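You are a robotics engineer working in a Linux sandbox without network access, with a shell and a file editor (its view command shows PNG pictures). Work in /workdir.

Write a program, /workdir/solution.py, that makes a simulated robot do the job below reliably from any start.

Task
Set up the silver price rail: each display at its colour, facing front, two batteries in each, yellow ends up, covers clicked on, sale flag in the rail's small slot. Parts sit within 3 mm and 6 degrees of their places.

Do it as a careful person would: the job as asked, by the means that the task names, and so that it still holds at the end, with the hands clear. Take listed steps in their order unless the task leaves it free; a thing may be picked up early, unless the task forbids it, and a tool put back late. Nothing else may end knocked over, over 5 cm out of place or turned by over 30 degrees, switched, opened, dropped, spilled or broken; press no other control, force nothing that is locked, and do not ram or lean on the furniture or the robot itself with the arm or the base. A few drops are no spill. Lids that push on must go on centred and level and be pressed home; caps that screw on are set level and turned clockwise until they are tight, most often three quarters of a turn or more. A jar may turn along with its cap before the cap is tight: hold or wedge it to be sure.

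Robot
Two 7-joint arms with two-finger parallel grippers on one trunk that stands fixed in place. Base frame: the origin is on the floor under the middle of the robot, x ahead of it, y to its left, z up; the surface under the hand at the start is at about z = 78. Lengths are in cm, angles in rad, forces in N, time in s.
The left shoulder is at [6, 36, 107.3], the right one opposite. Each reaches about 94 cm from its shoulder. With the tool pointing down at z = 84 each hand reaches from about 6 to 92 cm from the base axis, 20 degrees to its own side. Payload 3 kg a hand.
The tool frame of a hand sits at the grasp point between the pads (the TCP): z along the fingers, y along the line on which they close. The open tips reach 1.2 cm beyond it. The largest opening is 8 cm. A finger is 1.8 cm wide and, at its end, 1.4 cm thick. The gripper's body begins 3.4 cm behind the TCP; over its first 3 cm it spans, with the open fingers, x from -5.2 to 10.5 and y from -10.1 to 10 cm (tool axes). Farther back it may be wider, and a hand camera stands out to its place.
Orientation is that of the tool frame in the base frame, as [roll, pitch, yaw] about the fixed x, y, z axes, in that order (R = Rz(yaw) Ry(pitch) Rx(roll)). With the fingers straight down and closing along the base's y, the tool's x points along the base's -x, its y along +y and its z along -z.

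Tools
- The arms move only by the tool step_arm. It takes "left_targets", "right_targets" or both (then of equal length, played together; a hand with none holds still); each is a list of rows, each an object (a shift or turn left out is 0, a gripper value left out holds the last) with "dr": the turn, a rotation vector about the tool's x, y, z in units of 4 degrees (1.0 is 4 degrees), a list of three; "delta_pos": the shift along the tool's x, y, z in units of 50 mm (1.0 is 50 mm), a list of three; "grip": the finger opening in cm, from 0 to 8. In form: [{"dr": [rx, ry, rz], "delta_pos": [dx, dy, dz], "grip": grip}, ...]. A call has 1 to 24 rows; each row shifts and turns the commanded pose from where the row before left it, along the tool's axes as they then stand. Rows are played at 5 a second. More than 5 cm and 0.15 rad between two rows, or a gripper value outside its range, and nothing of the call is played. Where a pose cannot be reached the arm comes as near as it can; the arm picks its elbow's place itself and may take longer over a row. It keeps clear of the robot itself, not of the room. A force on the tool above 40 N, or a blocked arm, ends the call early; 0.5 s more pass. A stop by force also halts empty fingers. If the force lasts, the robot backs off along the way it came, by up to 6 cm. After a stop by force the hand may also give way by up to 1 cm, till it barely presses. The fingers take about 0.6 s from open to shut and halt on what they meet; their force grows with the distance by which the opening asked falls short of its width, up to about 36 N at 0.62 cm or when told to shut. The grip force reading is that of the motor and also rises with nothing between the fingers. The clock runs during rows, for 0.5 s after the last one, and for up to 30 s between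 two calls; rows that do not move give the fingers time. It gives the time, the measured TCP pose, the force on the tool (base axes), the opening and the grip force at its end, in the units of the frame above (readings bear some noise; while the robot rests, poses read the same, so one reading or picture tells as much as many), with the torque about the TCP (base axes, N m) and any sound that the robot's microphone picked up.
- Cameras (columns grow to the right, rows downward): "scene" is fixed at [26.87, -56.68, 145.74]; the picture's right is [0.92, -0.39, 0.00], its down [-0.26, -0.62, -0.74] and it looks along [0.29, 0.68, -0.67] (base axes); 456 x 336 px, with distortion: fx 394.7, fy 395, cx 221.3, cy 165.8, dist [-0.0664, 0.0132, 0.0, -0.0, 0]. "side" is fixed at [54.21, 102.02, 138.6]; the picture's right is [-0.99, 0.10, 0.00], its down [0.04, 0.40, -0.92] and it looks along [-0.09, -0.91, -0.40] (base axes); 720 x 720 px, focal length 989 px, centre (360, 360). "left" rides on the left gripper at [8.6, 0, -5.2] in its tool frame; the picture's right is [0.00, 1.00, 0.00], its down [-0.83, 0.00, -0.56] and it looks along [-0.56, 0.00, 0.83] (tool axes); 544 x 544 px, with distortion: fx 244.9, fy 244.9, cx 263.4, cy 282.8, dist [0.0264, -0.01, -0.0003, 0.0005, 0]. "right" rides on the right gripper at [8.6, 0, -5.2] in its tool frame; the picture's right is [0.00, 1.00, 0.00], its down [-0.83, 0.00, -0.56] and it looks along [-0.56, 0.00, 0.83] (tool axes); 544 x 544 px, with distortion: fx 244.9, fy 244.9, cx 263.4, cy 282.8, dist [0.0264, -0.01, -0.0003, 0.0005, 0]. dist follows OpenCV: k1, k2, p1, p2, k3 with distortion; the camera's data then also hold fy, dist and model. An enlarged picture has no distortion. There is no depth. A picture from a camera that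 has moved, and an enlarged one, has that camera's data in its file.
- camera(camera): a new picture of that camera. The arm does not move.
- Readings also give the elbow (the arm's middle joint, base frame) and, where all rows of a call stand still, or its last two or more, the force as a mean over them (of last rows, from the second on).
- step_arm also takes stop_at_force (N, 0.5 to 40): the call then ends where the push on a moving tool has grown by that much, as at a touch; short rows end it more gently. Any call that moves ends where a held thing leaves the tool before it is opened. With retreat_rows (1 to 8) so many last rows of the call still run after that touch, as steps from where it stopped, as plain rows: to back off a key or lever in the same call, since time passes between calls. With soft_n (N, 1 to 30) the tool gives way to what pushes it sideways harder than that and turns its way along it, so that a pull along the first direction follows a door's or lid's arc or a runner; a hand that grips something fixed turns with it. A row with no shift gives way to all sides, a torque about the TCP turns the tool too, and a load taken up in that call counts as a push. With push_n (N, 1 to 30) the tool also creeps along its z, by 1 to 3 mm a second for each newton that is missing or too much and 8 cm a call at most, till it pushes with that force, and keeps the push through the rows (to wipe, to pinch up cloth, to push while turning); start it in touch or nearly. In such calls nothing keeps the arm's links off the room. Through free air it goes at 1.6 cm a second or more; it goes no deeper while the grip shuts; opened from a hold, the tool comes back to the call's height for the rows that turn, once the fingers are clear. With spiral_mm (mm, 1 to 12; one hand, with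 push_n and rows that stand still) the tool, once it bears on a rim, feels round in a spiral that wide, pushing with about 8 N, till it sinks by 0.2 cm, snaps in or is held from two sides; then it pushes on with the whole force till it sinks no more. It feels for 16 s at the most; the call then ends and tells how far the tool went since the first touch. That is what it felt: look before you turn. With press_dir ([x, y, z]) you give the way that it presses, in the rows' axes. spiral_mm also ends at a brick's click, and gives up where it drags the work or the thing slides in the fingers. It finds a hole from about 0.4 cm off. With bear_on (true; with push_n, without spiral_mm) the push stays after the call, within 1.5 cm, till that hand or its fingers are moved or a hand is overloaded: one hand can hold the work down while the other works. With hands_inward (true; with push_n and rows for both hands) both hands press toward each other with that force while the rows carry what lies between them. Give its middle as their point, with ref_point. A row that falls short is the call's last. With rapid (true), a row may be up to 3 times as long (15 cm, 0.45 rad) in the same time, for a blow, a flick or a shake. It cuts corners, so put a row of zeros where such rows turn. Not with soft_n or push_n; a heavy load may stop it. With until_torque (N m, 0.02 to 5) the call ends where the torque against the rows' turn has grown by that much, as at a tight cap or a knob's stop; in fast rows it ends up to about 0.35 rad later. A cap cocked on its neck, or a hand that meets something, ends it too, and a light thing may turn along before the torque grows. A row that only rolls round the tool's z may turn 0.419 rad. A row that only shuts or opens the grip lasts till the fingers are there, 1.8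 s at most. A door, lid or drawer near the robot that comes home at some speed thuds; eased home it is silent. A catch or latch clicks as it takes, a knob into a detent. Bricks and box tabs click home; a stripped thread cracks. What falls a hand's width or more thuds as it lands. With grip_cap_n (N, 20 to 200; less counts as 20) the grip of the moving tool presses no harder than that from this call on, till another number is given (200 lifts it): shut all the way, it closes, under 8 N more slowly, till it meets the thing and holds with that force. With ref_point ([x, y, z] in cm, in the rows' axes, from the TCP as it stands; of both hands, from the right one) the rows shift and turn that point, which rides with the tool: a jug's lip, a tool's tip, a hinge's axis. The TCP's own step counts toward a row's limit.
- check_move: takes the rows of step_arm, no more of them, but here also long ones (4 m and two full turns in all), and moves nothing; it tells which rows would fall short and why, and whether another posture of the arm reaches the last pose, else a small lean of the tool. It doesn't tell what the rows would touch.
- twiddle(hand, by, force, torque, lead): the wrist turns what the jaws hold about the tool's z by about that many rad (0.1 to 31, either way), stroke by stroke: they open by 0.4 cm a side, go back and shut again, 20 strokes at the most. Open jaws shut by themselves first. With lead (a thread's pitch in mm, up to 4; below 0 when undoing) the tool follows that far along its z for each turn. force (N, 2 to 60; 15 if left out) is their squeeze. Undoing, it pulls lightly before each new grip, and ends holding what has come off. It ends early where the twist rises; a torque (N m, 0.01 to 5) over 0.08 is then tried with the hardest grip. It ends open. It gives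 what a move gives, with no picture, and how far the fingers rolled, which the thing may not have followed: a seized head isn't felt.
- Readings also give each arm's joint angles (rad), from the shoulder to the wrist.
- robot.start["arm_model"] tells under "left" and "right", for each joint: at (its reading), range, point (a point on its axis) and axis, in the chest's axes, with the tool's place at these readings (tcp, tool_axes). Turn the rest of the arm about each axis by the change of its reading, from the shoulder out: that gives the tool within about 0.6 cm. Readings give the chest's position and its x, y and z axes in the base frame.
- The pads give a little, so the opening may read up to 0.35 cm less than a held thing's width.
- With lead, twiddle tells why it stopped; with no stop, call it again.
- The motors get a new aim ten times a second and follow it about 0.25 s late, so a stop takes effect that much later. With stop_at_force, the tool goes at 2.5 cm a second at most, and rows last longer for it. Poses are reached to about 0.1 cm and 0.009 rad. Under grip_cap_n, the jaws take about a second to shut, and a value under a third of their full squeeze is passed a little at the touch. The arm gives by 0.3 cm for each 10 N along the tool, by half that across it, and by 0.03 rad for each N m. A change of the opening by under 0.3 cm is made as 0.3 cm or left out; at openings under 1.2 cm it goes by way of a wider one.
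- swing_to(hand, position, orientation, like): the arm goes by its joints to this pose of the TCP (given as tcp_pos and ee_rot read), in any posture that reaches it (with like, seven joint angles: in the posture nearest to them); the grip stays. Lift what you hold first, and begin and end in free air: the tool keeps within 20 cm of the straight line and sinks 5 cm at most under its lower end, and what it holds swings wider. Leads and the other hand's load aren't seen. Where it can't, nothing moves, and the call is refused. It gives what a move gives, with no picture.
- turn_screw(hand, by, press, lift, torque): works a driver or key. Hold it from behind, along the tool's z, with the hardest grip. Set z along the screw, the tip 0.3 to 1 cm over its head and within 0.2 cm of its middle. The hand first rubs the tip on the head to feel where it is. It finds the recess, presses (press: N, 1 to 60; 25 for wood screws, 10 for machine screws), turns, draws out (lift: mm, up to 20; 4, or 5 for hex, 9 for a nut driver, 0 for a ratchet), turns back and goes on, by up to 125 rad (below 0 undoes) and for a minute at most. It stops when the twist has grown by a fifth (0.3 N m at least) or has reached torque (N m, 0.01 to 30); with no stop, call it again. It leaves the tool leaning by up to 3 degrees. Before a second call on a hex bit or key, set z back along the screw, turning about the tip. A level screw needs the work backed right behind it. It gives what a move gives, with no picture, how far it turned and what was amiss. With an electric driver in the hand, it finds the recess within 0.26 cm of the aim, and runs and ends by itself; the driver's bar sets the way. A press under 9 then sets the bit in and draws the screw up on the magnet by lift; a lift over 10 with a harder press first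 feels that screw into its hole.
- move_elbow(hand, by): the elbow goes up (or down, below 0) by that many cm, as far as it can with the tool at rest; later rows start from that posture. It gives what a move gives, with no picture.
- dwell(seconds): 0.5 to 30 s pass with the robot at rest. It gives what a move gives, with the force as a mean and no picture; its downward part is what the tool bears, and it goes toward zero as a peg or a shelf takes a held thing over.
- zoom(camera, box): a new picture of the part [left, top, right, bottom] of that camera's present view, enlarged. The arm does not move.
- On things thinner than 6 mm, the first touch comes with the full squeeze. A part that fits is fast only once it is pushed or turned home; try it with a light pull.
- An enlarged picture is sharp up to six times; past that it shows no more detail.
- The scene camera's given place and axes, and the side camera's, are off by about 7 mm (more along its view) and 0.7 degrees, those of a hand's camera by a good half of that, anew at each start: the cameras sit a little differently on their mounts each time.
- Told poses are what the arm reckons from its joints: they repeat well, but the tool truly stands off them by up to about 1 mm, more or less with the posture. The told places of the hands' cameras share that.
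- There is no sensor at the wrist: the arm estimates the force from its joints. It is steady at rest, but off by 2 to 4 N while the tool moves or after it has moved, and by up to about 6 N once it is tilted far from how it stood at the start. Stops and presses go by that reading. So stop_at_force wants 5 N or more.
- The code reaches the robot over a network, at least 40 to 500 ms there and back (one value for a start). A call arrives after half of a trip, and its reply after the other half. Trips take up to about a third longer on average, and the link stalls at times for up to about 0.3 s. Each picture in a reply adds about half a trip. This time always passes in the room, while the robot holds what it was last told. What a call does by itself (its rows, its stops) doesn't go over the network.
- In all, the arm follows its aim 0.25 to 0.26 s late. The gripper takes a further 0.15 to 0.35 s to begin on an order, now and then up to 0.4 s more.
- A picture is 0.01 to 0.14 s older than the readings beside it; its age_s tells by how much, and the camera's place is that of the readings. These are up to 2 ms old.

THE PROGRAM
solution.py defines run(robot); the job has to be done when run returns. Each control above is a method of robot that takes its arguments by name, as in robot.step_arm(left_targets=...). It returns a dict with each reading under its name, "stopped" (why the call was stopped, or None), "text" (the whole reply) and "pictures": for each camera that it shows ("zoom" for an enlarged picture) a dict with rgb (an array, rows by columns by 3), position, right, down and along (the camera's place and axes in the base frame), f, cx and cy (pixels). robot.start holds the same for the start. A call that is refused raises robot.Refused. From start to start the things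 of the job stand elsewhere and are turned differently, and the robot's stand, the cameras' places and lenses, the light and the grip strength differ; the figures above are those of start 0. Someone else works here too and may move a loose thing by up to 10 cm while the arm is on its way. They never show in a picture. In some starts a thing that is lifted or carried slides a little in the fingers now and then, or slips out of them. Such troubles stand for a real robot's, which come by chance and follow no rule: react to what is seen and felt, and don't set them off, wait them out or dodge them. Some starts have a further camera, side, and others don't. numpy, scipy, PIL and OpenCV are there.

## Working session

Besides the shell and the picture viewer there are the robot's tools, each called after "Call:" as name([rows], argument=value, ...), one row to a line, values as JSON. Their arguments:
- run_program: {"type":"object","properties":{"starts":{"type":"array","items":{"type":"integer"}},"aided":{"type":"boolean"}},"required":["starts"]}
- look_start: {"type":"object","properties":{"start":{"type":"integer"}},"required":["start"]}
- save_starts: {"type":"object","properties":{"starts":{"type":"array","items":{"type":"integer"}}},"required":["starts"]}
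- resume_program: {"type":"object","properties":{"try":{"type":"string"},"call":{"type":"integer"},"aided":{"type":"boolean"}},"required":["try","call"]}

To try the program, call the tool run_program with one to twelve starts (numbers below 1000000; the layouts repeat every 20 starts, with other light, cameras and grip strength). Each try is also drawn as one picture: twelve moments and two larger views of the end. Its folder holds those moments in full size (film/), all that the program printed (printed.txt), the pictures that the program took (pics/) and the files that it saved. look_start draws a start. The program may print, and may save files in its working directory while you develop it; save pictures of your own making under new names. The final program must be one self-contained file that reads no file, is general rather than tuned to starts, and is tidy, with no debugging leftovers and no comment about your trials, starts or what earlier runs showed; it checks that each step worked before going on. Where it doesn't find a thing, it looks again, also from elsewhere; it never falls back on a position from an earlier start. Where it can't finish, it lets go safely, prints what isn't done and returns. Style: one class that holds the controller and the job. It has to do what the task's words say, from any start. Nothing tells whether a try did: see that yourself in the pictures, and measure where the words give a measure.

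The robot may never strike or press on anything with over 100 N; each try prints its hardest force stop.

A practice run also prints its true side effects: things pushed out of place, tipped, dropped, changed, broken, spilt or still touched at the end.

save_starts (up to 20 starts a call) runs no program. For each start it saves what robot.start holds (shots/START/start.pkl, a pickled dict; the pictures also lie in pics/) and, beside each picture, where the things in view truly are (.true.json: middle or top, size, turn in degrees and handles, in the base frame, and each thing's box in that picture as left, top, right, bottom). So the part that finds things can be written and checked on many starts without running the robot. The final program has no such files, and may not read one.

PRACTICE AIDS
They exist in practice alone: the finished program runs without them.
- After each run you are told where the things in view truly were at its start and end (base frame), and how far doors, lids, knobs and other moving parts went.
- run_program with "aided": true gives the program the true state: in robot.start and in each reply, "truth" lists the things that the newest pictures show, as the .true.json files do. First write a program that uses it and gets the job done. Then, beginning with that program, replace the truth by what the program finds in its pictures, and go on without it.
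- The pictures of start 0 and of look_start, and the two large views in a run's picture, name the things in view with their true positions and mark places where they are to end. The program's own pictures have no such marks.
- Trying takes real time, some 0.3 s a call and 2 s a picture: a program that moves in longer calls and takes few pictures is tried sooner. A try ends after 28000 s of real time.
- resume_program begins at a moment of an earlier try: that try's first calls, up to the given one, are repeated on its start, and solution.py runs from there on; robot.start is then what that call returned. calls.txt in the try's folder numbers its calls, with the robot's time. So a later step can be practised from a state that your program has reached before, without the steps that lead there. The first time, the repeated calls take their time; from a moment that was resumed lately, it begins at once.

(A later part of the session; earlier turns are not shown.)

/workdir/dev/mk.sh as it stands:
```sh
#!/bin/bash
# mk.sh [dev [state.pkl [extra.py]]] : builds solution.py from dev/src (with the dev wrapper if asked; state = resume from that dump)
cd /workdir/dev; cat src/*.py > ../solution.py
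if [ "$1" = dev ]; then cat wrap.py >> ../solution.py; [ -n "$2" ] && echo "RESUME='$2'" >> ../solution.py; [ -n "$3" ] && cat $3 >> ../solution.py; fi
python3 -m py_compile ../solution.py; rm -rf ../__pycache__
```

```bash
cd /workdir/dev/src; cat c_vis.py
```

```text
    # ---- laying shapes over pictures

    def screens(self, view, thing):
        """The boxes that may hide a thing in a view."""
        others = [other for other in self.things if other is not thing and other is not view.load]
        boxes = view.screens + [box for other in others for box in self.solids(other)]
        return boxes + (view.load_boxes if view.load is not thing else [])

    def scorer(self, thing, views, known=False):
        """A function that rates poses of a thing by how well they explain the views, from 0 to 1.

        Unless the thing is known to be about there, a pose that lacks its colour loses up to half of that.
        """
        layers = []
        for view in views:
            camera, (rows, columns) = self.camera(view), view.gap.shape
            grid = np.stack(np.meshgrid(np.arange(2, columns + 2, 4), np.arange(2, rows + 2, 4), 1), -1)
            rays = grid.reshape(-1, 3) @ inv(view.lens).T @ camera[:3, :3].T
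            free = first_hit(place(camera), rays, self.screens(view, thing)).reshape(grid.shape[:2]) + 0.5
            free[[0, -1]] = free[:, [0, -1]] = 0
            hue, saturation, value = view.hsv
            vivid = ramp(saturation, 0.3, 0.5)
            own = vivid * np.exp(-(((hue - (thing.hue or 0) + 180) % 360 - 180) / 18) ** 2)
            looks = np.stack([own, vivid, 1 - vivid, (1 - vivid) * ramp(value, 0.25, 0.6), ramp(value, 0.8, 0.45)])
            layers.append((view, inv(camera), free, looks))

        def score(poses, blur, count=None):
            """Edges count up to about blur cm from where they should be; count limits the samples."""
            by_edges, by_spots, by_colour = np.concatenate([
                [self.rate(thing.shape, chunk, blur, count, *layer) for layer in layers]
                for chunk in np.array_split(poses, len(poses) // 4000 + 1)], -1).swapaxes(0, 1)
            return np.mean(by_edges + by_spots * (known or ramp(by_colour, 0, UNSEEN)), 0) / 2
        return score

    @staticmethod
    def rate(shape, poses, blur, count, view, to_camera, free, looks):
        """Rates poses in one view: by the edges, by all spots, and by the spots of the thing's own colour."""
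        local = (to_camera @ poses)[:, :3].astype(np.float32)
        eyes = -np.einsum("mij,mi->mj", local[:, :, :3], local[:, :, 3])
        matrix = view.lens.astype(np.float32) @ local

        def sight(group):
            """Where samples lie in the picture, whether they are hidden, and how far the eye is over their faces."""
            x, y, depth = (matrix[:, :, :3] @ group["point"].T + matrix[:, :, 3:]).swapaxes(0, 1)
            x, y = x / np.maximum(depth, 0.5), y / np.maximum(depth, 0.5)
            pixel = tuple(np.clip(at + 0.5, 0, size - 1).astype(int) for at, size in zip((y, x), view.gap.shape))
            seen = (depth > 1) & (depth < free[pixel[0] // 4, pixel[1] // 4])
            over = [eyes @ faces.T - (group["point"] * faces).sum(1) for faces in group["faces"].swapaxes(0, 1)]
            return x, y, depth, pixel, seen, over

        def mean(fits, facing):
            weight = facing * np.where(seen, 1, 0.15)
            return ((weight * np.where(seen, fits, UNSEEN)).sum(1) + UNSEEN) / (weight.sum(1) + 1)

        edges, spots = shape.edges[:count], shape.spots[:count]
        x, y, depth, pixel, seen, (first, second) = sight(edges)
        dx, dy, dz = (matrix[:, :, :3] @ edges["along"].T).swapaxes(0, 1)
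        dx, dy, normal = dx - x * dz, dy - y * dz, view.normal[pixel]
        across = (dx * normal[..., 0] + dy * normal[..., 1]) ** 2 / (dx ** 2 + dy ** 2 + 1e-6)
        width = (blur * float(view.lens[0, 0]) / np.maximum(depth, 1)) ** 2 + 2
        by_edges = mean(np.exp(-view.gap[pixel] ** 2 / (2 * width) - 6 * across),
                        np.where(edges["look"] == CONTOUR, first * second < 0, np.maximum(first, second) > 0))

        _, _, _, pixel, seen, (first, _) = sight(spots)
        fits = looks[(spots["look"] - OWN, *pixel)]
        facing = ramp(first / norm(eyes, axis=1, keepdims=True), 0.15, 0.45)  # faces seen at a slant mirror the room
        return by_edges, mean(fits, facing), mean(fits, facing * (spots["look"] == OWN))

    def unevenness(self, cover, pose, views):
        """How much the closed faces of a cover in this pose look like its open side, from 0 to 1."""
        steps = [0.0]
        for view, face, aside in product(views, (X, -X, Z), (0, -0.5, 0.5)):
            camera = self.camera(view)
            line = apply(pose, face * COVER.size / 2 + np.cross(face, Y) * aside + spaced(7.8, 0.1) * Y)
            rays, screens = line - place(camera), [(middle, size + 0.6) for middle, size in self.screens(view, cover)]
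            if (first_hit(place(camera), rays, screens) > 1).all() and unit(rays.mean(0)) @ pose[:3, :3] @ face < -0.25:
                pixels = self.project(camera, view.lens, line)[0][None].astype(np.float32)
                values = cv2.remap(view.hsv[2], pixels, None, cv2.INTER_LINEAR, borderMode=cv2.BORDER_REPLICATE)[0] + 0.05
                steps.append(abs(np.log(values[4:] / values[:-4])).max())
        return ramp(max(steps), 0.1, 0.25)

    def climb(self, score, pose, spread, axes=AXES):
        """The best rated pose within about spread of the given one."""
        spread, steps = np.array(spread), np.zeros((1, 6))
        for scale, count in ((1, 1500), (0.5, 500), (0.3, 400), (0.18, 300), (0.1, 300), (0.05, 200)):
            parents = steps[self.random.integers(len(steps), size=count)]
            steps = np.vstack([steps, parents + self.random.normal(size=(count, 6)) * spread * scale])
            rating = score(nudged(pose, steps, axes), blur=max(0.04, 0.4 * scale * spread[:3].max()), count=200)
            rating -= 0.002 * ((steps / spread) ** 2).sum(1)
            steps = steps[np.argsort(-rating)[:max(3, int(30 * scale))]]
        return nudged(pose, steps[0], axes)

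    def match(self, thing, pose, view, window):
        """Pairs the edge points of a thing that are in sight with the edges found near them."""
        camera, edges = self.camera(view), thing.shape.edges
        eye = apply(inv(pose), place(camera))
        first, second = np.einsum("nfi,ni->fn", edges["faces"], eye - edges["point"]) > 0
        crest = unit(edges["faces"].sum(1))
        rim = unit(np.cross(edges["along"], edges["point"] - eye))
        rim *= np.sign((rim * crest).sum(1))[:, None]
        points = edges["point"] + (edges["rounding"] * (first ^ second))[:, None] * (rim - crest)

        world = apply(pose, points)
        pixels, depth = self.project(camera, view.lens, world)
        boxes = [(middle, size - 0.05) for middle, size in self.screens(view, thing)]
        boxes += [(middle, size - 0.16) for middle, size in self.solids(thing, pose)]
        seen = np.where(edges["look"] == CONTOUR, first ^ second, first | second) & (depth > 2)
        seen &= ((pixels > 10) & (pixels < np.array(view.gap.shape[::-1]) - 10)).all(1)
        seen &= first_hit(place(camera), world - place(camera), boxes) > 1
        if not seen.any():
            return None
        points, pixels, scale = points[seen], pixels[seen], view.lens[0, 0] / depth[seen]
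        along = unit(self.project(camera, view.lens, apply(pose, points + 0.01 * edges["along"][seen]))[0] - pixels)
        normal = along[:, ::-1] * (-1, 1)

        steps = np.arange(-16, 16.1, 0.5)
        line = pixels[:, None] + steps[:, None] * normal[:, None]
        profile = np.mean([cv2.remap(view.image, (line + shift * along[:, None]).astype(np.float32), None,
                                     cv2.INTER_LINEAR, borderMode=cv2.BORDER_REPLICATE) for shift in range(-2, 3)], 0)
        slope = norm(profile[:, 2:] - profile[:, :-2], axis=-1)
        before, slope, after, steps = slope[:, :-2], slope[:, 1:-1], slope[:, 2:], steps[2:-2]
        contrast = slope / (norm(profile[:, 2:-2], axis=-1) + 0.4)
        near = np.exp(-0.5 * (steps / np.maximum(window * scale, 1.2)[:, None]) ** 2)
        merit = np.sqrt(np.minimum(contrast, 0.1)) * near * (slope >= before) * (slope > after) * (contrast > 0.008)
        best = np.arange(len(points)), merit.argmax(1)
        fine = 0.25 * (before - after)[best] / np.minimum((before + after - 2 * slope)[best], -1e-9)
        found = (merit[best] > 0) & (near[best] > 0.1)
        weight = ramp(contrast[best], 0, 0.03) / np.hypot(0.5, 0.025 * scale)
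        return SimpleNamespace(camera=camera, lens=view.lens, points=points[found],
                               normal=(normal * weight[:, None])[found],
                               pixels=(pixels + (steps[best[1]] + fine)[:, None] * normal)[found])

    def refine(self, thing, pose, views, spread, axes=AXES):
        """Fits a pose to the edges near it; the thing's last pose counts as known to within spread."""
        def misfit(step):
            tried = nudged(pose, step, axes)
            parts = [2 * offset(thing.pose, tried, axes) / spread]
            for pair in pairs:
                pixels, _ = self.project(pair.camera, pair.lens, apply(tried, pair.points))
                miss = ((pixels - pair.pixels) * pair.normal).sum(1)
                parts.append(np.sign(miss) * np.sqrt(np.log1p(miss ** 2)))
            return np.concatenate(parts)

        for window in (0.1, 0.06, 0.04):
            pairs = list(filter(None, (self.match(thing, pose, view, window) for view in views)))
            pose = nudged(pose, least_squares(misfit, np.zeros(6), x_scale="jac", max_nfev=20).x, axes)
        return pose

    def measure(self, thing, views, spread, axes=AXES, least=0.5):
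        """The pose of a thing that is within about spread of its last one, or None if it isn't there.

        It counts as unmoved unless another pose explains the views better.
        """
        score, spread = self.scorer(thing, views, known=True), np.array(spread)
        starts = thing.pose, self.climb(score, thing.pose, spread, axes)
        poses = np.array([self.refine(thing, start, views, spread, axes) for start in starts])
        ratings = score(poses, blur=0.06) - (0, 0.02)
        return poses[ratings.argmax()] if ratings.max() > least else None

    def locate(self, thing, views, spread, axes=AXES, least=0.5):
        """Updates the pose of a thing from views, if they show it near its last one."""
        if thing is self.rail:
            self.set_pose(thing, levelled(thing.pose))
            spread = np.minimum(spread, (1, 1, 0.04, 0.002, 0.002, 0.02))
        pose = self.measure(thing, views, spread, axes, least)
        if pose is not None:
            self.set_pose(thing, pose)
        return pose is not None

    def calibrate(self, landmarks, views):
        """Finds how the hand cameras sit on their mounts, from things that all views must agree on."""
        sightings = [(index, view, self.measure(thing, [view], np.repeat((0.7, 0.015), 3)))
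                     for index, thing in enumerate(landmarks) for view in views]
        sightings = [(index, view, inv(self.camera(view)) @ pose) for index, view, pose in sightings if pose is not None]

        def state(steps):
            errors = dict(zip(SIDES, nudged(np.eye(4), steps[:2])))
            return errors, [nudged(thing.pose, step) for thing, step in zip(landmarks, steps[2:])]

        def misfit(steps):
            steps = steps.reshape(-1, 6)
            errors, poses = state(steps)
            parts = [offset(poses[index], view.told @ errors[view.hand] @ seen) / np.repeat((0.06, 0.004), 3)
                     for index, view, seen in sightings]
            parts += [offset(levelled(pose), pose)[3:5] / 0.002 for pose in poses]
            return np.concatenate(parts + list(steps[:2] / np.repeat((0.5, 0.008), 3)))

        result = least_squares(misfit, np.zeros(6 * len(landmarks) + 12), loss="soft_l1", x_scale="jac")
        self.camera_errors, poses = state(result.x.reshape(-1, 6))
        for thing, pose in zip(landmarks, poses):
            self.set_pose(thing, levelled(pose))
        return all(len({id(view) for _, view, _ in sightings if view.hand == hand}) >= 3 for hand in SIDES)

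    def standing(self, shape, middle, extent):
        """Random poses of a thing that stands anywhere in a region."""
        return frame(middle + self.random.uniform(-1, 1, (SEEDS, 3)) * extent + Z * shape.size[2] / 2,
                     self.random.uniform(-np.pi, np.pi, (SEEDS, 1)) * Z)

    def strewn(self, thing, middle, radius):
        """Random poses of a thing that stands, lies or leans on what is round a place."""
        size = thing.shape.size
        poses = self.standing(thing.shape, middle, radius * (X + Y))
        if thing is not self.rail:
            lean = self.random.normal(size=(SEEDS, 3)) * self.random.exponential(0.12, (SEEDS, 1))
            poses = poses @ frame(turn=lean) @ self.random.choice(QUARTER_TURNS, SEEDS)
        feet = place(poses) + self.random.normal(size=(SEEDS, 3)) * (X + Y) * size.max() / 5
        ground = self.ground(feet, self.obstacles(but=thing))
        poses[:, 2, 3] = ground + abs(poses[:, 2, :3]) @ size / 2 + 0.2 - self.random.exponential(0.4, SEEDS)
        return poses

    def candidates(self, thing, views, poses, count):
        """The likeliest poses of a thing near any of the given ones, best first."""
        score, turn = self.scorer(thing, views), min(0.3, 1.5 / thing.shape.size.max())
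        lean = turn if poses[:, 2, 2].min() < 0.99 else 0.002
        spread = np.array((0.6, 0.6, 0.4, lean, lean, turn))
        poses = poses[np.argsort(-self.scorer(thing, views[:2])(poses, blur=0.7, count=20))[:8000]]
        poses = poses[gap_between([(poses, np.zeros(3))], self.obstacles(but=thing) + [self.table()]) > -0.5]
        for keep, blur in ((600, 0.5), (300, 0.3), (200, 0.2)):
            poses = poses[np.argsort(-score(poses, blur=blur, count=100))[:keep]]
            tried = [poses] + [nudged(poses, self.random.normal(size=(len(poses), 6)) * spread * blur * 1.5) for _ in range(8)]
            ratings = [score(group, blur=blur, count=100) for group in tried]
            poses = np.array(tried)[np.argmax(ratings, 0), np.arange(len(poses))]
        poses, best = poses[np.argsort(-np.max(ratings, 0))], []
        while len(poses) and len(best) < count:
            best.append(self.climb(score, poses[0], 0.7 * spread))
            near = norm(place(poses) - place(poses[0]), axis=1) < 2.5
            poses = poses[~near | (abs(poses[:, :3, 2] @ poses[0, :3, 2]) < 0.9)]
        return sorted((pose for pose in best if not self.taken(thing, pose)),
                      key=lambda pose: -score(pose[None], blur=0.1)[0])

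    def taken(self, thing, pose):
        """Tells whether a pose is that of a known twin of a thing, or lies deep inside something."""
        twins = [other for other in self.things if other.shape is thing.shape and other is not thing]
        depth = -gap_between([(pose, np.zeros(3))], self.obstacles(but=thing) + [self.table()])
        return depth > 0.6 or any(norm(place(pose) - place(other.pose)) < 1 for other in twins)

    def confirm(self, thing, pose, views, least=0.5):
        """Takes a candidate pose for a thing if the views bear it out."""
        if self.taken(thing, pose):
            return False
        last, turn = thing.pose, min(0.06, 0.4 / thing.shape.size.max())
        lean = 0.02 if pose[2, 2] > 0.999 else turn
        self.set_pose(thing, pose)
        self.locate(thing, views, (0.15, 0.15, 0.15, lean, lean, turn), least=0)
        borne_out = self.scorer(thing, views)(thing.pose[None], blur=0.06)[0] > least
        if not borne_out:
            self.set_pose(thing, last)
        return borne_out

    def discover(self, shape, hue, views, middle, extent, wanted=1):
        """Adds up to so many new things of one kind from a region, and returns them."""
        found = []
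        for pose in self.candidates(new_thing(shape, hue), views, self.standing(shape, middle, extent), 2 * wanted + 4):
            thing = new_thing(shape, hue)
            if len(found) < wanted and self.confirm(thing, pose, views):
                found.append(thing)
                self.things.append(thing)
        return found
```

```bash
cd /workdir/dev/src; sed -n 1,270p d_job.py
```

```text
    # ---- finding things

    def nearest_hand(self, point):
        return min(SIDES, key=lambda hand: norm(point - SHOULDERS[hand]) - 10 * (hand == self.hand))

    def rail_views(self):
        """Wide pictures of the table, one after the other, from ever new places."""
        yield from [self.make_view(hand, self.robot.start["pictures"][hand]) for hand in SIDES]
        for x, y in product((60, 45, 72), (5, 25, -18)):
            self.use(self.nearest_hand(np.array([x, y, TABLE_HEIGHT])))
            yield self.look_from(np.array([x, y, TABLE_HEIGHT]), 0, 0, 40)

    def survey(self):
        """Finds the rail and the board, calibrates the cameras on them and returns the pictures."""
        for view in self.rail_views():
            self.things = []
            if not self.discover(RAIL, None, [view], np.array([60, 3, TABLE_HEIGHT + 1.4]), (26, 38, 1.2)):
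                continue
            middle, views = apply(self.things.pop().pose, (-6, -4, 0)), []
            for hand, side in SIDES.items():
                self.use(hand)
                views += [self.look_from(middle + (x, y * side, 0), yaw, pitch, distance)
                          for (x, y), yaw, pitch, distance in SURVEY]
            for shape, hue, depth in ((RAIL, None, 1.5), (BOARD, BLUE, 2.9)):
                any(self.discover(shape, hue, [one], middle - Z * depth, (18, 18, 0.8)) for one in views[::len(SURVEY)])
            if len(self.things) == 2 and self.calibrate(self.things, views):
                self.rail, self.board = self.things
                return views
        raise RuntimeError("the rail and its parts board were not found")

    def mark_hues(self, views):
        """The hues of the colour marks in front of the rail's pockets."""
        hues = []
        for y in POCKETS:
            points, sightings = apply(self.rail.pose, (-1.85, y, 1.5) + spaced(7, 0.5) * Y), []
            for view in views:
                camera = self.camera(view)
                pixels = self.project(camera, view.lens, points)[0].round().astype(int)
                inside = ((pixels >= 0) & (pixels < view.gap.shape[::-1])).all(1)
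                sightings += [view.hsv[0][row, column] for column, row in pixels[inside] if view.hsv[1][row, column] > 0.4]
            angles = np.exp(1j * np.radians(sightings))
            hues.append(sightings[np.argmin(abs(angles[:, None] - angles).sum(1))])
        return hues

    def collect(self, shape, hue, wanted, views):
        """Finds the parts of one kind, with more pictures for those that the views don't show."""
        found = self.discover(shape, hue, views, apply(self.board.pose, (0, 0, -0.7)), (15, 28, 1.0), wanted)
        while len(found) < wanted:
            found.append(new_thing(shape, hue))
            if not self.search(found[-1], self.board_spots()):
                raise RuntimeError(f"a {shape.name} was not found")
            self.things.append(found[-1])
        return found

    def board_spots(self):
        """Places on the board, each with the sides that it is to be looked at from."""
        return [(apply(self.board.pose, (-3, y, 0)), sides) for sides in SIGHTS for y in (-16, 0, 16)]

    def inspect(self, thing, pose):
        """Looks closely at where a thing may be, and takes its pose from these pictures if they show it."""
        views = [self.look_from(place(pose), yaw, pitch, 19, (pose, thing.shape.size + 1.5)) for yaw, pitch in CLOSE_UPS]
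        poses = self.candidates(thing, views, self.strewn(thing, place(pose), 1.5), 6)
        score = self.scorer(thing, views)
        alike = QUARTER_TURNS[norm(abs(QUARTER_TURNS[:, :3, :3]) @ thing.shape.size - thing.shape.size, axis=1) < 0.5]
        poses = [self.climb(score, turned, np.repeat((0.15, 0.03), 3)) for best in poses[:1] for turned in best @ alike]
        ratings = [score(pose[None], blur=0.06)[0] - 0.12 * (thing.shape is COVER and self.unevenness(thing, pose, views))
                   for pose in poses]
        least = 0.75 if thing.shape is COVER else 0.65  # a cover has no colour to tell it by
        return bool(poses) and self.confirm(thing, poses[np.argmax(ratings)], views, least)

    def follow_neighbours(self, thing, views):
        """Notes where the loose parts next to a thing have been pushed."""
        for part in self.things:
            if part.host and not part.fitted and part is not thing and part is not self.held \
                    and gap_between([self.box(part)], [self.box(thing)]) < 4:
                poses = self.candidates(part, views, self.strewn(part, place(part.pose), 5), 3)
                ratings = self.scorer(part, views)(np.array([part.pose] + poses), blur=0.1)
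                if poses and ratings[1] > max(0.62, ratings[0] + 0.1):
                    self.confirm(part, poses[0], views)

    def search(self, thing, spots):
        """Looks for a thing round each of the spots in turn."""
        for middle, sides in spots:
            if not self.held:
                self.use(self.nearest_hand(middle))
            views = [self.look_from(middle, yaw, pitch, 30) for yaw, pitch in sides]
            poses = self.candidates(thing, views, self.strewn(thing, middle, 14), 8)
            if poses and self.scorer(thing, views)(poses[0][None], blur=0.1)[0] > 0.55 and self.inspect(thing, poses[0]):
                self.follow_neighbours(thing, views)
                return True
        return False

    def find_again(self, thing):
        """Searches for a thing that has been moved or has fallen, first round its last place."""
        middle = np.r_[place(thing.pose)[:2], place(self.board.pose)[2]]
        return self.search(thing, [(middle, sides) for sides in SIGHTS[:2]] + self.board_spots())

    # ---- planning

    def clearance(self, tool, opening, part):
        """How far the hand would be from every thing but the part; the fingertips may just touch the board."""
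        ground = self.solids(self.board) + [self.table()]
        boxes = [(raised(pose, -0.4), size) for pose, size in ground]
        boxes += [box for thing in self.things if thing is not part and thing is not self.board for box in self.solids(thing)]
        return gap_between(hand_boxes(tool, opening), boxes)

    def headroom(self, tool, part):
        """How far above a pose the hand has to stay to let go of the part freely."""
        lifts = np.arange(0, 2.5, 0.1)
        free = self.clearance(frame(np.outer(lifts, Z)) @ tool, part.width + 1, part) > 0.15
        return lifts[free.argmax()] if free.any() else np.inf

    @staticmethod
    def goal(part):
        """Where a part is to end, upright, with its host as last measured."""
        return raised(levelled(part.host.pose @ part.seat), part.shape.size[2] / 2 - part.shape.entry)

    @staticmethod
    def grasp_pose(part, hold):
        """The tool at its place on the part; straight down where it would lean only a little."""
        tool = part.pose @ hold["tool"]
        return tool_pose(place(tool), tool_yaw(tool)) if tool[2, 2] < -0.995 else tool

    def meeting(self, left, right):
        """Where a part is passed on: over the board, with the hands in these holds slanting evenly toward it."""
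        across = unit(right[..., :3, 2] - left[..., :3, 2] + 0.001 * left[..., :3, 1])
        ahead = unit(np.cross(left[..., :3, 2] + right[..., :3, 2] + 0.3 * left[..., :3, 0], across))
        pose = frame(place(self.board.pose) + 24 * Z + 0 * across)
        pose[..., :3, :3] = np.stack([ahead, across, np.cross(ahead, across)], -2)
        return pose

    def passing_costs(self, left, right):
        """How hard it is for the two hands to take these holds on one part at the same time."""
        gap = gap_between(*(hand_boxes(hold["tool"], hold["width"] + 1.2) for hold in (left, right)))
        pose = self.meeting(left["tool"], right["tool"])
        cost = strain("left", pose @ left["tool"]) + strain("right", pose @ right["tool"])
        return np.where(gap > 0.3, cost + 2 * ramp(gap, 1.0, 0.3), np.inf)

    def seating_costs(self, part, hand):
        """How hard it is to seat a part, for each of its turns and holds."""
        shape = part.shape
        tools = raised(self.goal(part), max(0.2, shape.entry - 1.8)) @ shape.turns[:, None] @ shape.holds["tool"]
        free = (self.clearance(tools, shape.holds["width"] + 1, part) > 0.15) & (tools[..., 2, 2] < -0.99)
        return np.where(free, strain(hand, tools), np.inf)

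    def choose(self, part, taking_costs):
        """The next hold, from which the part gets seated with the fewest hand-overs and the least strain."""
        holds = part.shape.holds
        seating = {hand: self.seating_costs(part, hand) for hand in SIDES}
        to_go = {hand: seating[hand].min(0) + holds["cost"] for hand in SIDES}
        for passes in range(4):
            if passes == 1:
                passing = self.passing_costs(holds[:, None], holds)
            if passes:
                to_go = {"left": (passing + to_go["right"]).min(1) + holds["cost"],
                         "right": (passing.T + to_go["left"]).min(1) + holds["cost"]}
            cost, hand, index = min((cost, hand, index) for hand, costs in taking_costs.items()
                                    for index, cost in enumerate(costs + part.misses + to_go[hand]))
            if cost < np.inf:
                return SimpleNamespace(hand=hand, index=index, hold=holds[index], passes=passes,
                                       turn=part.shape.turns[seating[hand][:, index].argmin()])
        return None

    def rolled(self, pose):
        """The pose of a round part, turned about its axis till its y is level: along the rail if it stands."""
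        side = np.cross(Z, pose[:3, 2]) if abs(pose[2, 2]) < 0.99 else self.rail.pose[:3, 1]
        return pose @ frame(turn=Z * np.arctan2(-side @ pose[:3, 0], side @ pose[:3, 1]))

    def plan(self, part):
        """How to pick a part up from where it is, or None if the hands can't get at it."""
        if part.shape is BATTERY:
            part.pose = self.rolled(part.pose)
        holds = part.shape.holds
        tools = np.array([self.grasp_pose(part, hold) for hold in holds])
        narrow, wide = (self.clearance(tools, holds["width"] + play, part) > 0.15 for play in (1, 2))
        costs = np.where(narrow & (tools[:, 2, 2] < -0.65), 0.5 * ~wide + 10 * (1 + tools[:, 2, 2]), np.inf)
        plan = self.choose(part, {hand: costs + strain(hand, tools) + (hand != self.hand) for hand in SIDES})
        if plan:
            roomy = self.clearance(self.grasp_pose(part, plan.hold), plan.hold["width"] + 2, part) > 0.15
            plan.opening = plan.hold["width"] + 1 + roomy
        return plan

    def pushes(self, part):
        """Ways to push a lying part: the point pushed, the part's motions step by step, and a cost for each step."""
        middle, length = place(part.pose), unit(part.pose[:3, part.shape.size.argmax()] * (X + Y))
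        foot = np.r_[middle[:2], self.ground(middle[None], self.solids(self.board))[0] + 0.55]
        steps, angles = np.arange(0, 30, 0.7), np.arange(0, 1.5, 0.1)
        for way in (*spokes(4, np.arctan2(length[1], length[0]) * 2 / np.pi), *spokes(4) @ self.rail.pose[:3, :3].T):
            yield foot, frame(np.outer(steps, way)), 2 + 0.15 * steps
        for end, sense in product(np.outer((-1, 1), length) * part.shape.size.max(), (-Z, Z)):
            pivot = middle - 0.2 * end
            yield foot + 0.38 * end, frame(pivot, np.outer(angles, sense)) @ frame(-pivot), angles

    def crowding(self, part, motions):
        """How little room there is to take a part after each of these motions; infinite once its way is barred."""
        poses, sole = motions @ part.pose, corners(*self.box(part))[:, 2].min()
        blocks = [box for box in self.obstacles(but=part) if corners(*box)[:, 2].max() > sole + 1.1]
        room = gap_between(self.solids(part, poses), blocks)
        margin = (BOARD.size / 2 - abs(place(inv(self.board.pose) @ poses)))[:, :2].min(1)
        passable = np.minimum.accumulate((room > min(room[0], 0) - 0.5) & (margin > min(margin[0] - 0.3, 1.2)))
        holds = part.shape.holds[(part.pose @ part.shape.holds["tool"])[:, 2, 2] < -0.8]
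        room = gap_between(hand_boxes(poses[:, None] @ holds["tool"], holds["width"] + 1), blocks).max(1, initial=-3)
        return np.where(passable, 9 * (room < 0.2) - 2 * np.clip(room, -3, 1), np.inf)

    def beside(self, part, point, way):
        """Poses of the shut fingers, upright or leaning, from which they push on a point of a part; and their costs."""
        spots = np.array(list(product(np.arange(1.5, 8, 0.3), (0, -0.6, 0.6))))
        turns = np.array([backed(tool_pose(Z * abs(pitch), heading(self.rail.pose) + yaw) @ frame(turn=Y * pitch), FINGERTIP)
                          for yaw, pitch in product(np.arange(8) * np.pi / 4, (0, -0.3, 0.3, -0.45, 0.45))])
        tools = frame(point - spots @ [way, np.cross(Z, way)])[:, None] @ turns
        near = abs(gap_between(hand_boxes(tools, 0), self.solids(part)) - 0.4) < 0.16
        return tools[near], (2 * abs(spots[:, 1:]) + 20 * (1 + turns[:, 2, 2]))[near]

    def plan_shove(self, part):
        """A hand and the poses through which its shut fingers push a part to where it can be taken; or None."""
        best, least = None, np.inf
        for point, motions, costs in self.pushes(part):
            way = unit(apply(motions[1], point) - point)
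            tools, tool_costs = self.beside(part, point, way)
            paths = frame(np.einsum("sij,tj->sti", motions[:, :3], tools[:, :, 3]) - place(tools)) @ tools
            free = np.minimum.accumulate(self.clearance(paths, 0, part) > 0.15)
            costs = (costs + self.crowding(part, motions))[:, None] + tool_costs
            costs += sum(10 * ramp(way @ jam, 0.3, 0.9) for jam in part.jams) + part.tries * self.random.random()
            for hand in SIDES:
                totals = np.where(free, costs + strain(hand, tools), np.inf)[4:]
                if totals.min(initial=np.inf) < least:
                    last, index = np.unravel_index(totals.argmin(), totals.shape)
                    best, least = (hand, paths[:last + 5, index]), totals.min()
        return best

    # ---- handling

    @staticmethod
    def box(thing):
        return thing.pose, thing.shape.size

    def holding(self):
        """Tells whether the part is still between the fingers."""
        if self.held and self.opening < 0.55 * self.held.width:
            self.held = None
        return self.held is not None

    def grasp(self, part, hold):
        """Closes in on a part that lies ahead of the open fingers, and shuts them on it."""
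        opening = self.opening
        spread = STANDING if part.pose[2, 2] > 0.99 else LOOSE
        if not self.locate(part, [self.look(self.box(part))], spread):
            return False
        tool = self.grasp_pose(part, hold)
        self.move(backed(tool, FINGERTIP + 0.6 - apply(inv(tool), corners(*self.box(part)))[:, 2].min()))
        if not self.locate(part, [self.look(self.box(part))], spread):
            return False
        tool = self.grasp_pose(part, hold)
        if not self.feel(tool) and apply(inv(self.tool), place(tool))[2] > 0.35:
            return False
        self.grip(0)
        if abs(self.opening - hold["width"]) > 0.35:
            self.grip(opening)
            return False
        return True

    def take(self, part):
        """Notes that the working hand now holds a part."""
        self.held, part.in_tool, part.width = part, inv(self.tool) @ part.pose, self.opening

    def pick(self, part, plan):
        """Takes the part and draws it out of its place."""
        self.use(plan.hand)
        self.travel(self.grasp_pose(part, plan.hold), grip=plan.opening)
        if not self.grasp(part, plan.hold):
```

```bash
cd /workdir/dev/src; sed -n 271,510p d_job.py; cat ../wrap.py ../stress.py
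```

```text
            return False
        part.origin = part.pose
        self.take(part)
        self.rise()
        return self.holding()

    def shove(self, part):
        """Pushes a fallen part that the fingers can't get round into the open."""
        lying = abs(part.pose[2, part.shape.size.argmax()]) < 0.95
        if lying and (plan := self.plan_shove(part)):
            hand, path = plan
            self.use(hand)
            self.travel(path[0], grip=0)
            self.feel(backed(path[0], 3))
            stops = path[np.linspace(0, len(path) - 1, 5).astype(int)]
            if not (self.feel(stops[0]) and all(self.move(tool, stride=0.5, stop_at_force=11) for tool in stops[1:])):
                part.jams.append(unit(place(stops[1]) - place(stops[0])))
            self.set_pose(part, frame(place(self.tool) - place(path[0])) @ part.pose)
            self.rise()

    def hand_over(self, part):
        """Passes the held part to the other hand; returns that hand's plan, or None if it went wrong."""
        giver, taker = self.hand, OTHER[self.hand]
        self.locate(part, [self.look(self.box(part))], LOOSE, least=0.68)
        holds = {giver: {"tool": inv(part.in_tool), "width": part.width}, taker: part.shape.holds}
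        plan = self.choose(part, {taker: self.passing_costs(holds["left"], holds["right"])})
        if not plan:
            return None
        holds[taker] = plan.hold
        self.travel(self.meeting(holds["left"]["tool"], holds["right"]["tool"]) @ inv(part.in_tool))
        if not self.holding():
            return None
        self.hand, self.held = taker, None
        self.move(backed(part.pose @ plan.hold["tool"], 20), grip=plan.hold["width"] + 1.2)
        self.move(backed(part.pose @ plan.hold["tool"], 7))
        keeper = taker if self.grasp(part, plan.hold) else giver
        self.hand = OTHER[keeper]
        self.grip(holds[self.hand]["width"] + 1.2)
        self.move(backed(self.tool, 14), stride=2)
        self.use(keeper)
        self.take(part)
        return plan if keeper == taker and self.holding() else None

    def look_at_seat(self, part):
        """An enlarged picture of a part and of the stretch of its host that shows where its seat is."""
        size = (5.0, 14.0, 0.0) if part.host is self.rail else (2.2, 8.4, 3.0)
        middle = place(part.seat) if part.host is self.rail else Z * 2
        return self.look(self.box(part), (part.host.pose @ frame(middle), np.array(size)))

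    def measure_load(self, view):
        """Measures how the part sits in the fingers, where it may have slid."""
        return any(self.locate(self.held, [view], scale * np.array(HELD), self.tool[:3, :3], least)
                   for scale, least in ((1, 0.62), (2.5, 0.62), (1, 0.5)))

    def carry(self, part):
        """Brings the held part beside and above its seat and measures both; returns that picture."""
        for _ in range(3):
            tool = self.goal(part) @ inv(part.in_tool)
            aside = 3.0 * np.sign(tool[:2, 1] @ (SHOULDERS[self.hand] - place(tool))[:2])
            self.travel(tool @ frame(Y * aside))
            if not self.holding():
                return None
            view = self.look_at_seat(part)
            self.measure_load(view)
            if self.locate(part.host, [view], STANDING):
                return view
            if not self.find_again(self.rail):
                return None
        return None

    def line_up(self, part, shift, first_view, heights):
        """Lowers the held part to just above its seat, correcting by what each picture shows."""
        sole = corners(frame(-Z * part.shape.size[2] / 2), part.shape.size * (X + Y))
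        aside = frame(self.tool[:3, :2] @ shift)
        for height in heights:
            self.feel(raised(aside @ self.goal(part), part.shape.entry + height) @ inv(part.in_tool))
            if not self.holding():
                return False
            view = self.look_at_seat(part)
            measured = self.measure_load(view)
            self.locate(part.host, [first_view, view], MEASURED)
            miss = apply(part.pose, sole) - apply(aside @ self.goal(part), sole)
            if measured and height < 0.5 and abs(miss[:, :2]).max() < 0.06:
                break
        return True

    def standoff(self, part):
        """How high a part stands over its seat; infinite if it is not in line with the seat."""
        ends = np.outer((-0.5, 0.5), Z * part.shape.size[2])
        foot, top = apply(part.pose, ends) - apply(self.goal(part), ends)
        in_line = norm(foot[:2]) < 0.55 and norm((top - foot)[:2]) < 0.12 * part.shape.size[2] and abs(top[2] - foot[2]) < 0.5
        return foot[2] if in_line and foot[2] > -0.6 else np.inf

    def insert(self, part):
        """Sets the held part into its seat, as deep as the fingers allow."""
        first_view = self.carry(part)
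        if first_view is None:
            return False
        above = raised(self.goal(part), part.shape.entry + 2.0) @ inv(part.in_tool)
        self.travel(above)
        self.move(above)
        for attempt, shift in enumerate(RETRIES):
            if not self.line_up(part, shift, first_view, (0.4, 0.4, 0.4) if attempt else (1.3, 0.4, 0.4, 0.4)):
                return False
            short = self.headroom(self.goal(part) @ inv(part.in_tool), part)
            short = short if 0.2 < short < np.inf else -0.15
            self.feel(raised(self.tool, place(self.goal(part))[2] + short - place(part.pose)[2]))
            if not self.holding():
                return False
            self.measure_load(self.look(self.box(part)))
            if self.standoff(part) < max(short, 0) + 0.38:
                return True
            self.move(raised(self.tool, max(0.5, place(self.goal(part))[2] + part.shape.entry + 0.4 - place(part.pose)[2])))
        return False

    def press(self, part):
        """Presses on a part, harder step by step, till it clicks or the force is reached; then eases off."""
        limit = 36 if part.shape is COVER else 10
        for depth in (0.5, *[0.25] * 11):
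            pushed = self.move(raised(self.tool, -depth), stride=0.2)
            part.clicked = any(sound in str(self.reply.get("heard")) for sound in ("snap", "click"))
            force = self.reply[self.hand + "_ft_force"][2]
            if part.clicked or force > limit or not pushed:
                break
        self.move(raised(self.tool, max(0.0, force / 20)))

    def push_home(self, part):
        """Presses a part that is in its seat, but not home, with the shut fingers."""
        touch = tool_pose(np.r_[place(part.pose)[:2], self.top(part) + FINGERTIP], tool_yaw(self.tool))
        self.travel(touch, grip=0)
        self.feel(raised(touch, -0.2))
        self.press(part)
        self.rise()

    def let_go(self):
        part, self.held = self.held, None
        self.grip(part.width + 1.0)
        self.rise()

    def put_down(self):
        """Sets the held part down where it came from."""
        tool = self.held.origin @ inv(self.held.in_tool)
        if tool[2, 2] > -0.65:
            tool = tool_pose(place(self.held.origin))
        self.travel(tool)
        self.feel(tool)
        if self.holding():
            self.let_go()

    def transfer(self, part, plan):
        """Takes a part to its seat, or else back to where it was."""
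        first_hold = plan.index
        plan = plan if self.pick(part, plan) else None
        while plan and plan.passes:
            plan = self.hand_over(part)
        if plan:
            part.seat = part.seat @ plan.turn
        else:
            part.misses[first_hold] += 1
        if plan and self.insert(part):
            if part.shape is COVER:
                self.press(part)
            self.let_go()
        elif self.holding():
            self.put_down()
        self.rise()

    def seen_in_seat(self, part):
        """Looks for a part in its seat if it was last over it."""
        if self.standoff(part) == np.inf:
            return False
        self.set_pose(part, self.goal(part))
        return self.locate(part, [self.look_at_seat(part)], (0.2, 0.2, 0.4, 0.03, 0.03, 0.03))

    def fit(self, part, plan):
        """Tries once to bring a part home, and looks where it then is."""
        part.tries += 1
        if plan:
            self.transfer(part, plan)
        else:
            self.shove(part)
        for pushes in range(3):
            if not (self.seen_in_seat(part) or part.clicked or self.find_again(part)):
                raise RuntimeError(f"a {part.shape.name} was lost")
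            latched = part.shape is not COVER or part.clicked or pushes == 2
            part.fitted = latched and self.standoff(part) < 0.3
            if part.fitted or pushes == 2 or self.standoff(part) > part.shape.entry - 0.4:
                break
            self.push_home(part)

    # ---- the job

    def take_stock(self):
        """Finds all parts and gives each its seat; returns them in the stages of the job."""
        views = self.survey()
        hues = self.mark_hues(views)
        views = [views[index] for index in (0, 5, 1, 6)]
        displays = [self.collect(DISPLAY, hue, 1, views)[0] for hue in hues]
        flags = self.collect(FLAG, RED, 1, views)
        batteries = self.collect(BATTERY, YELLOW, 6, views)
        covers = self.collect(COVER, None, 3, views)
        for parts in (batteries, covers):
            parts.sort(key=lambda part: apply(inv(self.rail.pose), place(part.pose)) @ (-0.1, 1, 0))
        seats = [(self.rail, (0, y, 1.5)) for y in POCKETS]
        seats += [(display, (0, y, 3.4)) for display in displays for y in BORES]
        seats += [(display, (0, 0, 4.4)) for display in displays] + [(self.rail, (0, SLOT, 1.5))]
        for part, (host, mouth) in zip(displays + batteries + covers + flags, seats):
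            part.host, part.seat = host, frame(mouth)
        return displays, batteries, covers, flags

    def assemble(self, stages):
        """Fits the parts stage by stage, first those that are easiest to take."""
        for parts in stages:
            while waiting := [part for part in parts if not part.fitted]:
                plans = [self.plan(part) for part in waiting]
                best = np.argmin([100 * plan.passes + plan.hold["cost"] if plan else 1000 + part.tries
                                  for part, plan in zip(waiting, plans)])
                if waiting[best].tries == 12:
                    raise RuntimeError(f"a {waiting[best].shape.name} could not be brought home")
                self.fit(waiting[best], plans[best])

    def work(self):
        try:
            self.assemble(self.take_stock())
            print("The price rail is set up.")
        except Exception as error:
            waiting = [thing.shape.name for thing in self.things if thing.host and not thing.fitted]
            print(f"Stopped: {error}. Not fitted: {', '.join(waiting) or 'all parts'}.")
            if self.holding():
                self.put_down()
        for hand in SIDES:
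            self.park(hand)


def run(robot):
    RailSetter(robot).work()


import pickle, time, traceback, os
NAMES={'display':'price display','battery':'battery','cover':'battery cover','sale flag':'sale flag','rail':'price rail','parts board':'parts board'}
SH={x.name:x for x in (BOARD,RAIL,DISPLAY,BATTERY,COVER,FLAG)}
class Spy:
    def __init__(s,r): s.r=r; s.start=r.start; s.Refused=r.Refused; s.truth=r.start.get('truth',[]); s.n=0; s.t=0; s.ev=[]
    def __getattr__(s,name):
        def f(**k):
            o=getattr(s.r,name)(**k); s.n+=1; s.truth=o.get('truth',s.truth); s.t=o.get('t',s.t)
            if name=='step_arm':
                h='left' if 'left_targets' in k else 'right'; st=o['stopped'] or ''
                far=[l[l.find('(row'):] for l in o['text'].split('\n') if 'reach' in l or 'short' in l]
                if far and 'stretched' not in far[0]: s.ev.append(f'LIMIT@{s.n} {far[0][:40]}')
                note('  step',s.n,h[0],len(k[h+'_targets']),o[h+'_tcp_pos'],'F',o[h+'_ft_force'],'w',o[h+'_width'],'q',np.array(o[h+'_joint angles']).round(1),st[20:70],o.get('heard',''),*far)
                if 'left the' in st: s.ev.append(f'SLIP@{s.n} z{o[h+"_tcp_pos"][2]}')
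                elif st and 'changed by' not in st: s.ev.append(f'STOP@{s.n} {st[-50:]}')
                if o.get('heard') and o['heard']!='snap': s.ev.append(f'heard {o["heard"]}@{s.n}')
            elif name not in ('zoom','camera'): note('  call',s.n,name,np.array(o.get(k.get('hand','left')+'_joint angles',0)),o.get('stopped')); s.ev.append(f'{name}@{s.n}')
            return o
        return f
LOG=open('log.txt','w')
def note(*a): print(*a,file=LOG,flush=True)
np.set_printoptions(precision=2,suppress=True,linewidth=250)
def show(p):
    return 'None' if not p else f"{p.hand[0]} passes {p.passes} at {place(p.hold['tool'])} way {p.hold['tool'][:3,2]} cl {p.hold['tool'][:3,1]} c {p.hold['cost']:.1f}"
class Dev(RailSetter):
    def __init__(s,r):
        super().__init__(r); s.V=[]; s.M=[]; s.ev=r.ev; s.tries=0
    def snap(s,t): return (id(t),t.shape.name,t.hue,t.pose.copy())
    def make_view(s,hand,picture):
        v=super().make_view(hand,picture); v.n=len(s.V); v.call=s.robot.n
        s.V.append(dict(call=s.robot.n,hand=hand,pic={k:x for k,x in picture.items() if k!='rgb'},screens=v.screens,load=id(v.load) if v.load else None,load_boxes=v.load_boxes,tool=s.tools[hand],truth=s.robot.truth,width=s.reply[hand+'_width'],other=(s.tools[OTHER[hand]],s.reply[OTHER[hand]+'_width'])))
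        return v
    def err(s,th,pose):
        T=[t for t in s.robot.truth if t['name']==NAMES[th.shape.name]]
        if not T or pose is None: return None
        t=min(T,key=lambda t:norm(place(pose)-t['centre']))
        return np.r_[place(pose)-t['centre'],(np.degrees(heading(pose))-t['yaw'])%180-90 if th.shape is not BATTERY else 0,np.degrees(np.arccos(np.clip(pose[2,2],-1,1))),t['tilt']]
    def measure(s,thing,views,spread,axes=AXES,least=0.5):
        rec=dict(thing=s.snap(thing),things=[s.snap(t) for t in s.things],views=[v.n for v in views],spread=spread,axes=axes,errors=dict(s.camera_errors),held=thing is s.held,call=s.robot.n,truth=s.robot.truth)
        p=super().measure(thing,views,spread,axes,-1); s.rating=s.scorer(thing,views,least>0)(p[None],blur=0.06)[0]; p=p if s.rating>least+0.01 else None; rec.update(pose=p,rating=s.rating); s.M.append(rec)
        note('   M%d'%(len(s.M)-1),thing.shape.name,'HELD' if thing is s.held else '',[v.call for v in views],'r %.2f'%s.rating,'FAIL' if p is None else f'moved {offset(thing.pose,p,axes)*np.repeat((1,57.3),3)} err {s.err(thing,p)}', place(inv(s.tool)@p) if thing is s.held and p is not None else '')
        if p is None and s.rail and s.tries is not None: s.ev.append(f'nofit {thing.shape.name[:3]} M{len(s.M)-1} {s.rating:.2f}')
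        if p is not None and thing is s.held and norm(place(p)-place(thing.pose))>0.42: s.ev.append(f'slid {norm(place(p)-place(thing.pose)):.1f}')
        return p
    def calibrate(s,l,v):
        r=super().calibrate(l,v); note('CAL',r,[offset(np.eye(4),s.camera_errors[h])*np.repeat((1,100),3) for h in SIDES],[s.err(t,t.pose) for t in l]); return r
    def line_up(s,*a):
        s.tries+=1; return super().line_up(*a)
    def push_home(s,p):
        s.ev.append(f'push@{s.robot.n}'); return super().push_home(p)
    def find_again(s,t):
        n=s.robot.n; k=s.tries; s.tries=None; r=super().find_again(t); s.tries=k; e=s.err(t,t.pose); s.ev.append(f'refind@{n} {r and place(inv(s.rail.pose)@t.pose).round(1)} up{t.pose[2,2]:.1f}'+(f' ERR{e}' if r and e is not None and (norm(e[:3])>0.5 or abs(e[4]-e[5])>8) else '')); return r
    def take_stock(s):
        try:
            r=super().take_stock()
            if s.ev: print('before:',*[e for e in s.ev if not e.startswith('nofit')],end='; ')
            s.ev.clear(); return r
        except BaseException: note(traceback.format_exc()); raise
    def dump(s):
        th=[dict(vars(t),shape=t.shape.name,host=next((i for i,o in enumerate(s.things) if o is t.host),None)) for t in s.things]
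        pickle.dump((th,{k:getattr(s,k) for k in ('hand','mounts','camera_errors','whites','lenses')}),open(f'state_{s.robot.n}.pkl','wb'))
    def load(s,path):
        th,rest=pickle.load(open(path,'rb')); vars(s).update(rest)
        s.things=[SimpleNamespace(**{**vars(new_thing(SH[t['shape']],None)),**t,'shape':SH[t['shape']]}) for t in th]
        for t in s.things: t.host=None if t.host is None else s.things[t.host]
        s.rail,s.board=s.things[:2]
        return [[t for t in s.things if t.shape is x] for x in (DISPLAY,BATTERY,COVER,FLAG)]
    def choose(s,part,c):
        p=super().choose(part,c)
        if s.held: note('NEXT',show(p))
        return p
    def hand_over(s,part):
        n=s.robot.n; r=super().hand_over(part); s.ev.append(f'pass@{n} {"ok" if r else "FAILED"}'); return r
    def plan_shove(s,part):
        r=super().plan_shove(part); s.ev.append(f'shove@{s.robot.n} '+(f'{place(r[1][0])[:2]}>{place(r[1][-1])[:2]} {r[0][0]} z{r[1][0,:3,2]}' if r else 'NOWAY')); return r
    def grasp(s,part,hold):
        r=super().grasp(part,hold)
        if not r: s.ev.append(f'nograsp@{s.robot.n}')
        return r
    def fit(s,part,plan):
        s.dump(); note('FIT',part.shape.name,place(part.pose),'call',s.robot.n,show(plan)); s.tries=0
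        if not plan: s.ev.append('NOPLAN')
        try: super().fit(part,plan); r=part.fitted
        except BaseException: note(traceback.format_exc()); print(*s.ev); raise
        note('FIT END',r,s.tries,s.ev)
        print(part.shape.name[0]+s.hand[0].upper()+str(s.tries)+('' if r else '-'),*[e for e in s.ev if e[:5] not in ('heard','swing')],end='; '); s.ev.clear(); return r
RESUME=None
def run(robot):
    s=Dev(Spy(robot)); t=time.time()
    try:
        if RESUME: s.take_stock=lambda: s.load(RESUME)
        s.work()
    finally:
        print(*s.ev,'real %.0f cpu %.0f pics %d'%(time.time()-t,time.process_time(),len(s.V)))
        pickle.dump((s.V,s.M,s.whites),open('log.pkl','wb'))

# harness: lets parts fall at a random point of the lift or the carry
CHANCE={'display':0.5,'battery':0.4,'cover':0.6,'sale flag':1.0}
def pick(s,part,plan):
    if not hasattr(s,'dice'): s.dice=np.random.default_rng(int(abs(s.robot.start['pictures']['left']['rgb'].astype(float).sum())))
    s.left=None
    if not getattr(part,'seen',False) and s.dice.random()<CHANCE[part.shape.name]: s.left=s.dice.uniform(6,21)
    part.seen=True
    return RailSetter.pick(s,part,plan)
def play(s,rows,**o):
    if s.held and getattr(s,'left',None) is not None:
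        way=np.cumsum([5*norm(r.get('delta_pos',0)) for r in rows])
        if way[-1]>s.left:
            k=int(np.argmax(way>s.left)); s.left=None; rows=[dict(r) for r in rows[:k+1]]; rows[max(0,k-2)]['grip']=s.held.width+0.5
            RailSetter.play(s,rows[:24]); RailSetter.play(s,[{'grip':0}]); s.ev.append(f'DROP@{s.robot.n} {place(inv(s.rail.pose)@s.tool).round(0)}'); return False
        s.left-=way[-1]
    return RailSetter.play(s,rows,**o)
def line_up(s,*a):
    s.left=None; s.tries+=1; return RailSetter.line_up(s,*a)
def assemble(s,stages):
    for parts in stages:
        while waiting := [p for p in parts if not p.fitted]:
            plans=[s.plan(p) for p in waiting]
            best=np.argmin([100*q.passes+q.hold['cost'] if q else 1000+p.tries for p,q in zip(waiting,plans)]); part=waiting[best]
            try:
                if part.tries==8: raise RuntimeError('8 tries')
                s.fit(part,plans[best])
            except RuntimeError as e:
                print('\nGAVE UP',part.shape.name,e); s.ev.clear()
                if part.shape is DISPLAY: raise
                parts.remove(part); s.things=[t for t in s.things if t is not part or part.tries==8]
Dev.pick,Dev.play,Dev.assemble,Dev.line_up=pick,play,assemble,line_up
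```

```bash
cd /workdir/dev; ./mk.sh; awk 'length>120{print FILENAME": "FNR": "length}' src/*.py; python3 - <<'E'
import re
s=open('/workdir/solution.py').read()
for n in set(re.findall(r'^([A-Z_]+)\b',s,re.M))|set(re.findall(r'def (\w+)',s)):
    if len(re.findall(r'\b'+n+r'\b',s))<2: print('unused',n)
E
python3 -m pyflakes ../solution.py 2>&1 | head; ls /workdir/runs | tail -15; df -h /workdir | tail -1; du -sh /workdir/runs
```

```text
src/c_vis.py: 78: 122
src/c_vis.py: 174: 121
src/c_vis.py: 220: 127
src/d_job.py: 40: 123
src/d_job.py: 61: 121
src/d_job.py: 66: 122
src/d_job.py: 88: 121
src/d_job.py: 104: 126
src/d_job.py: 208: 125
src/d_job.py: 361: 126
src/d_job.py: 383: 124
unused run
unused __init__
python3.13: No module named pyflakes
049_start141
049_start142
049_start143
050_start0
050_start1
050_start10
050_start11
050_start2
050_start3
050_start4
050_start5
050_start6
050_start7
050_start8
050_start9
/dev/vda        252G  5.8G   76G   8% /
4.2G	/workdir/runs
```

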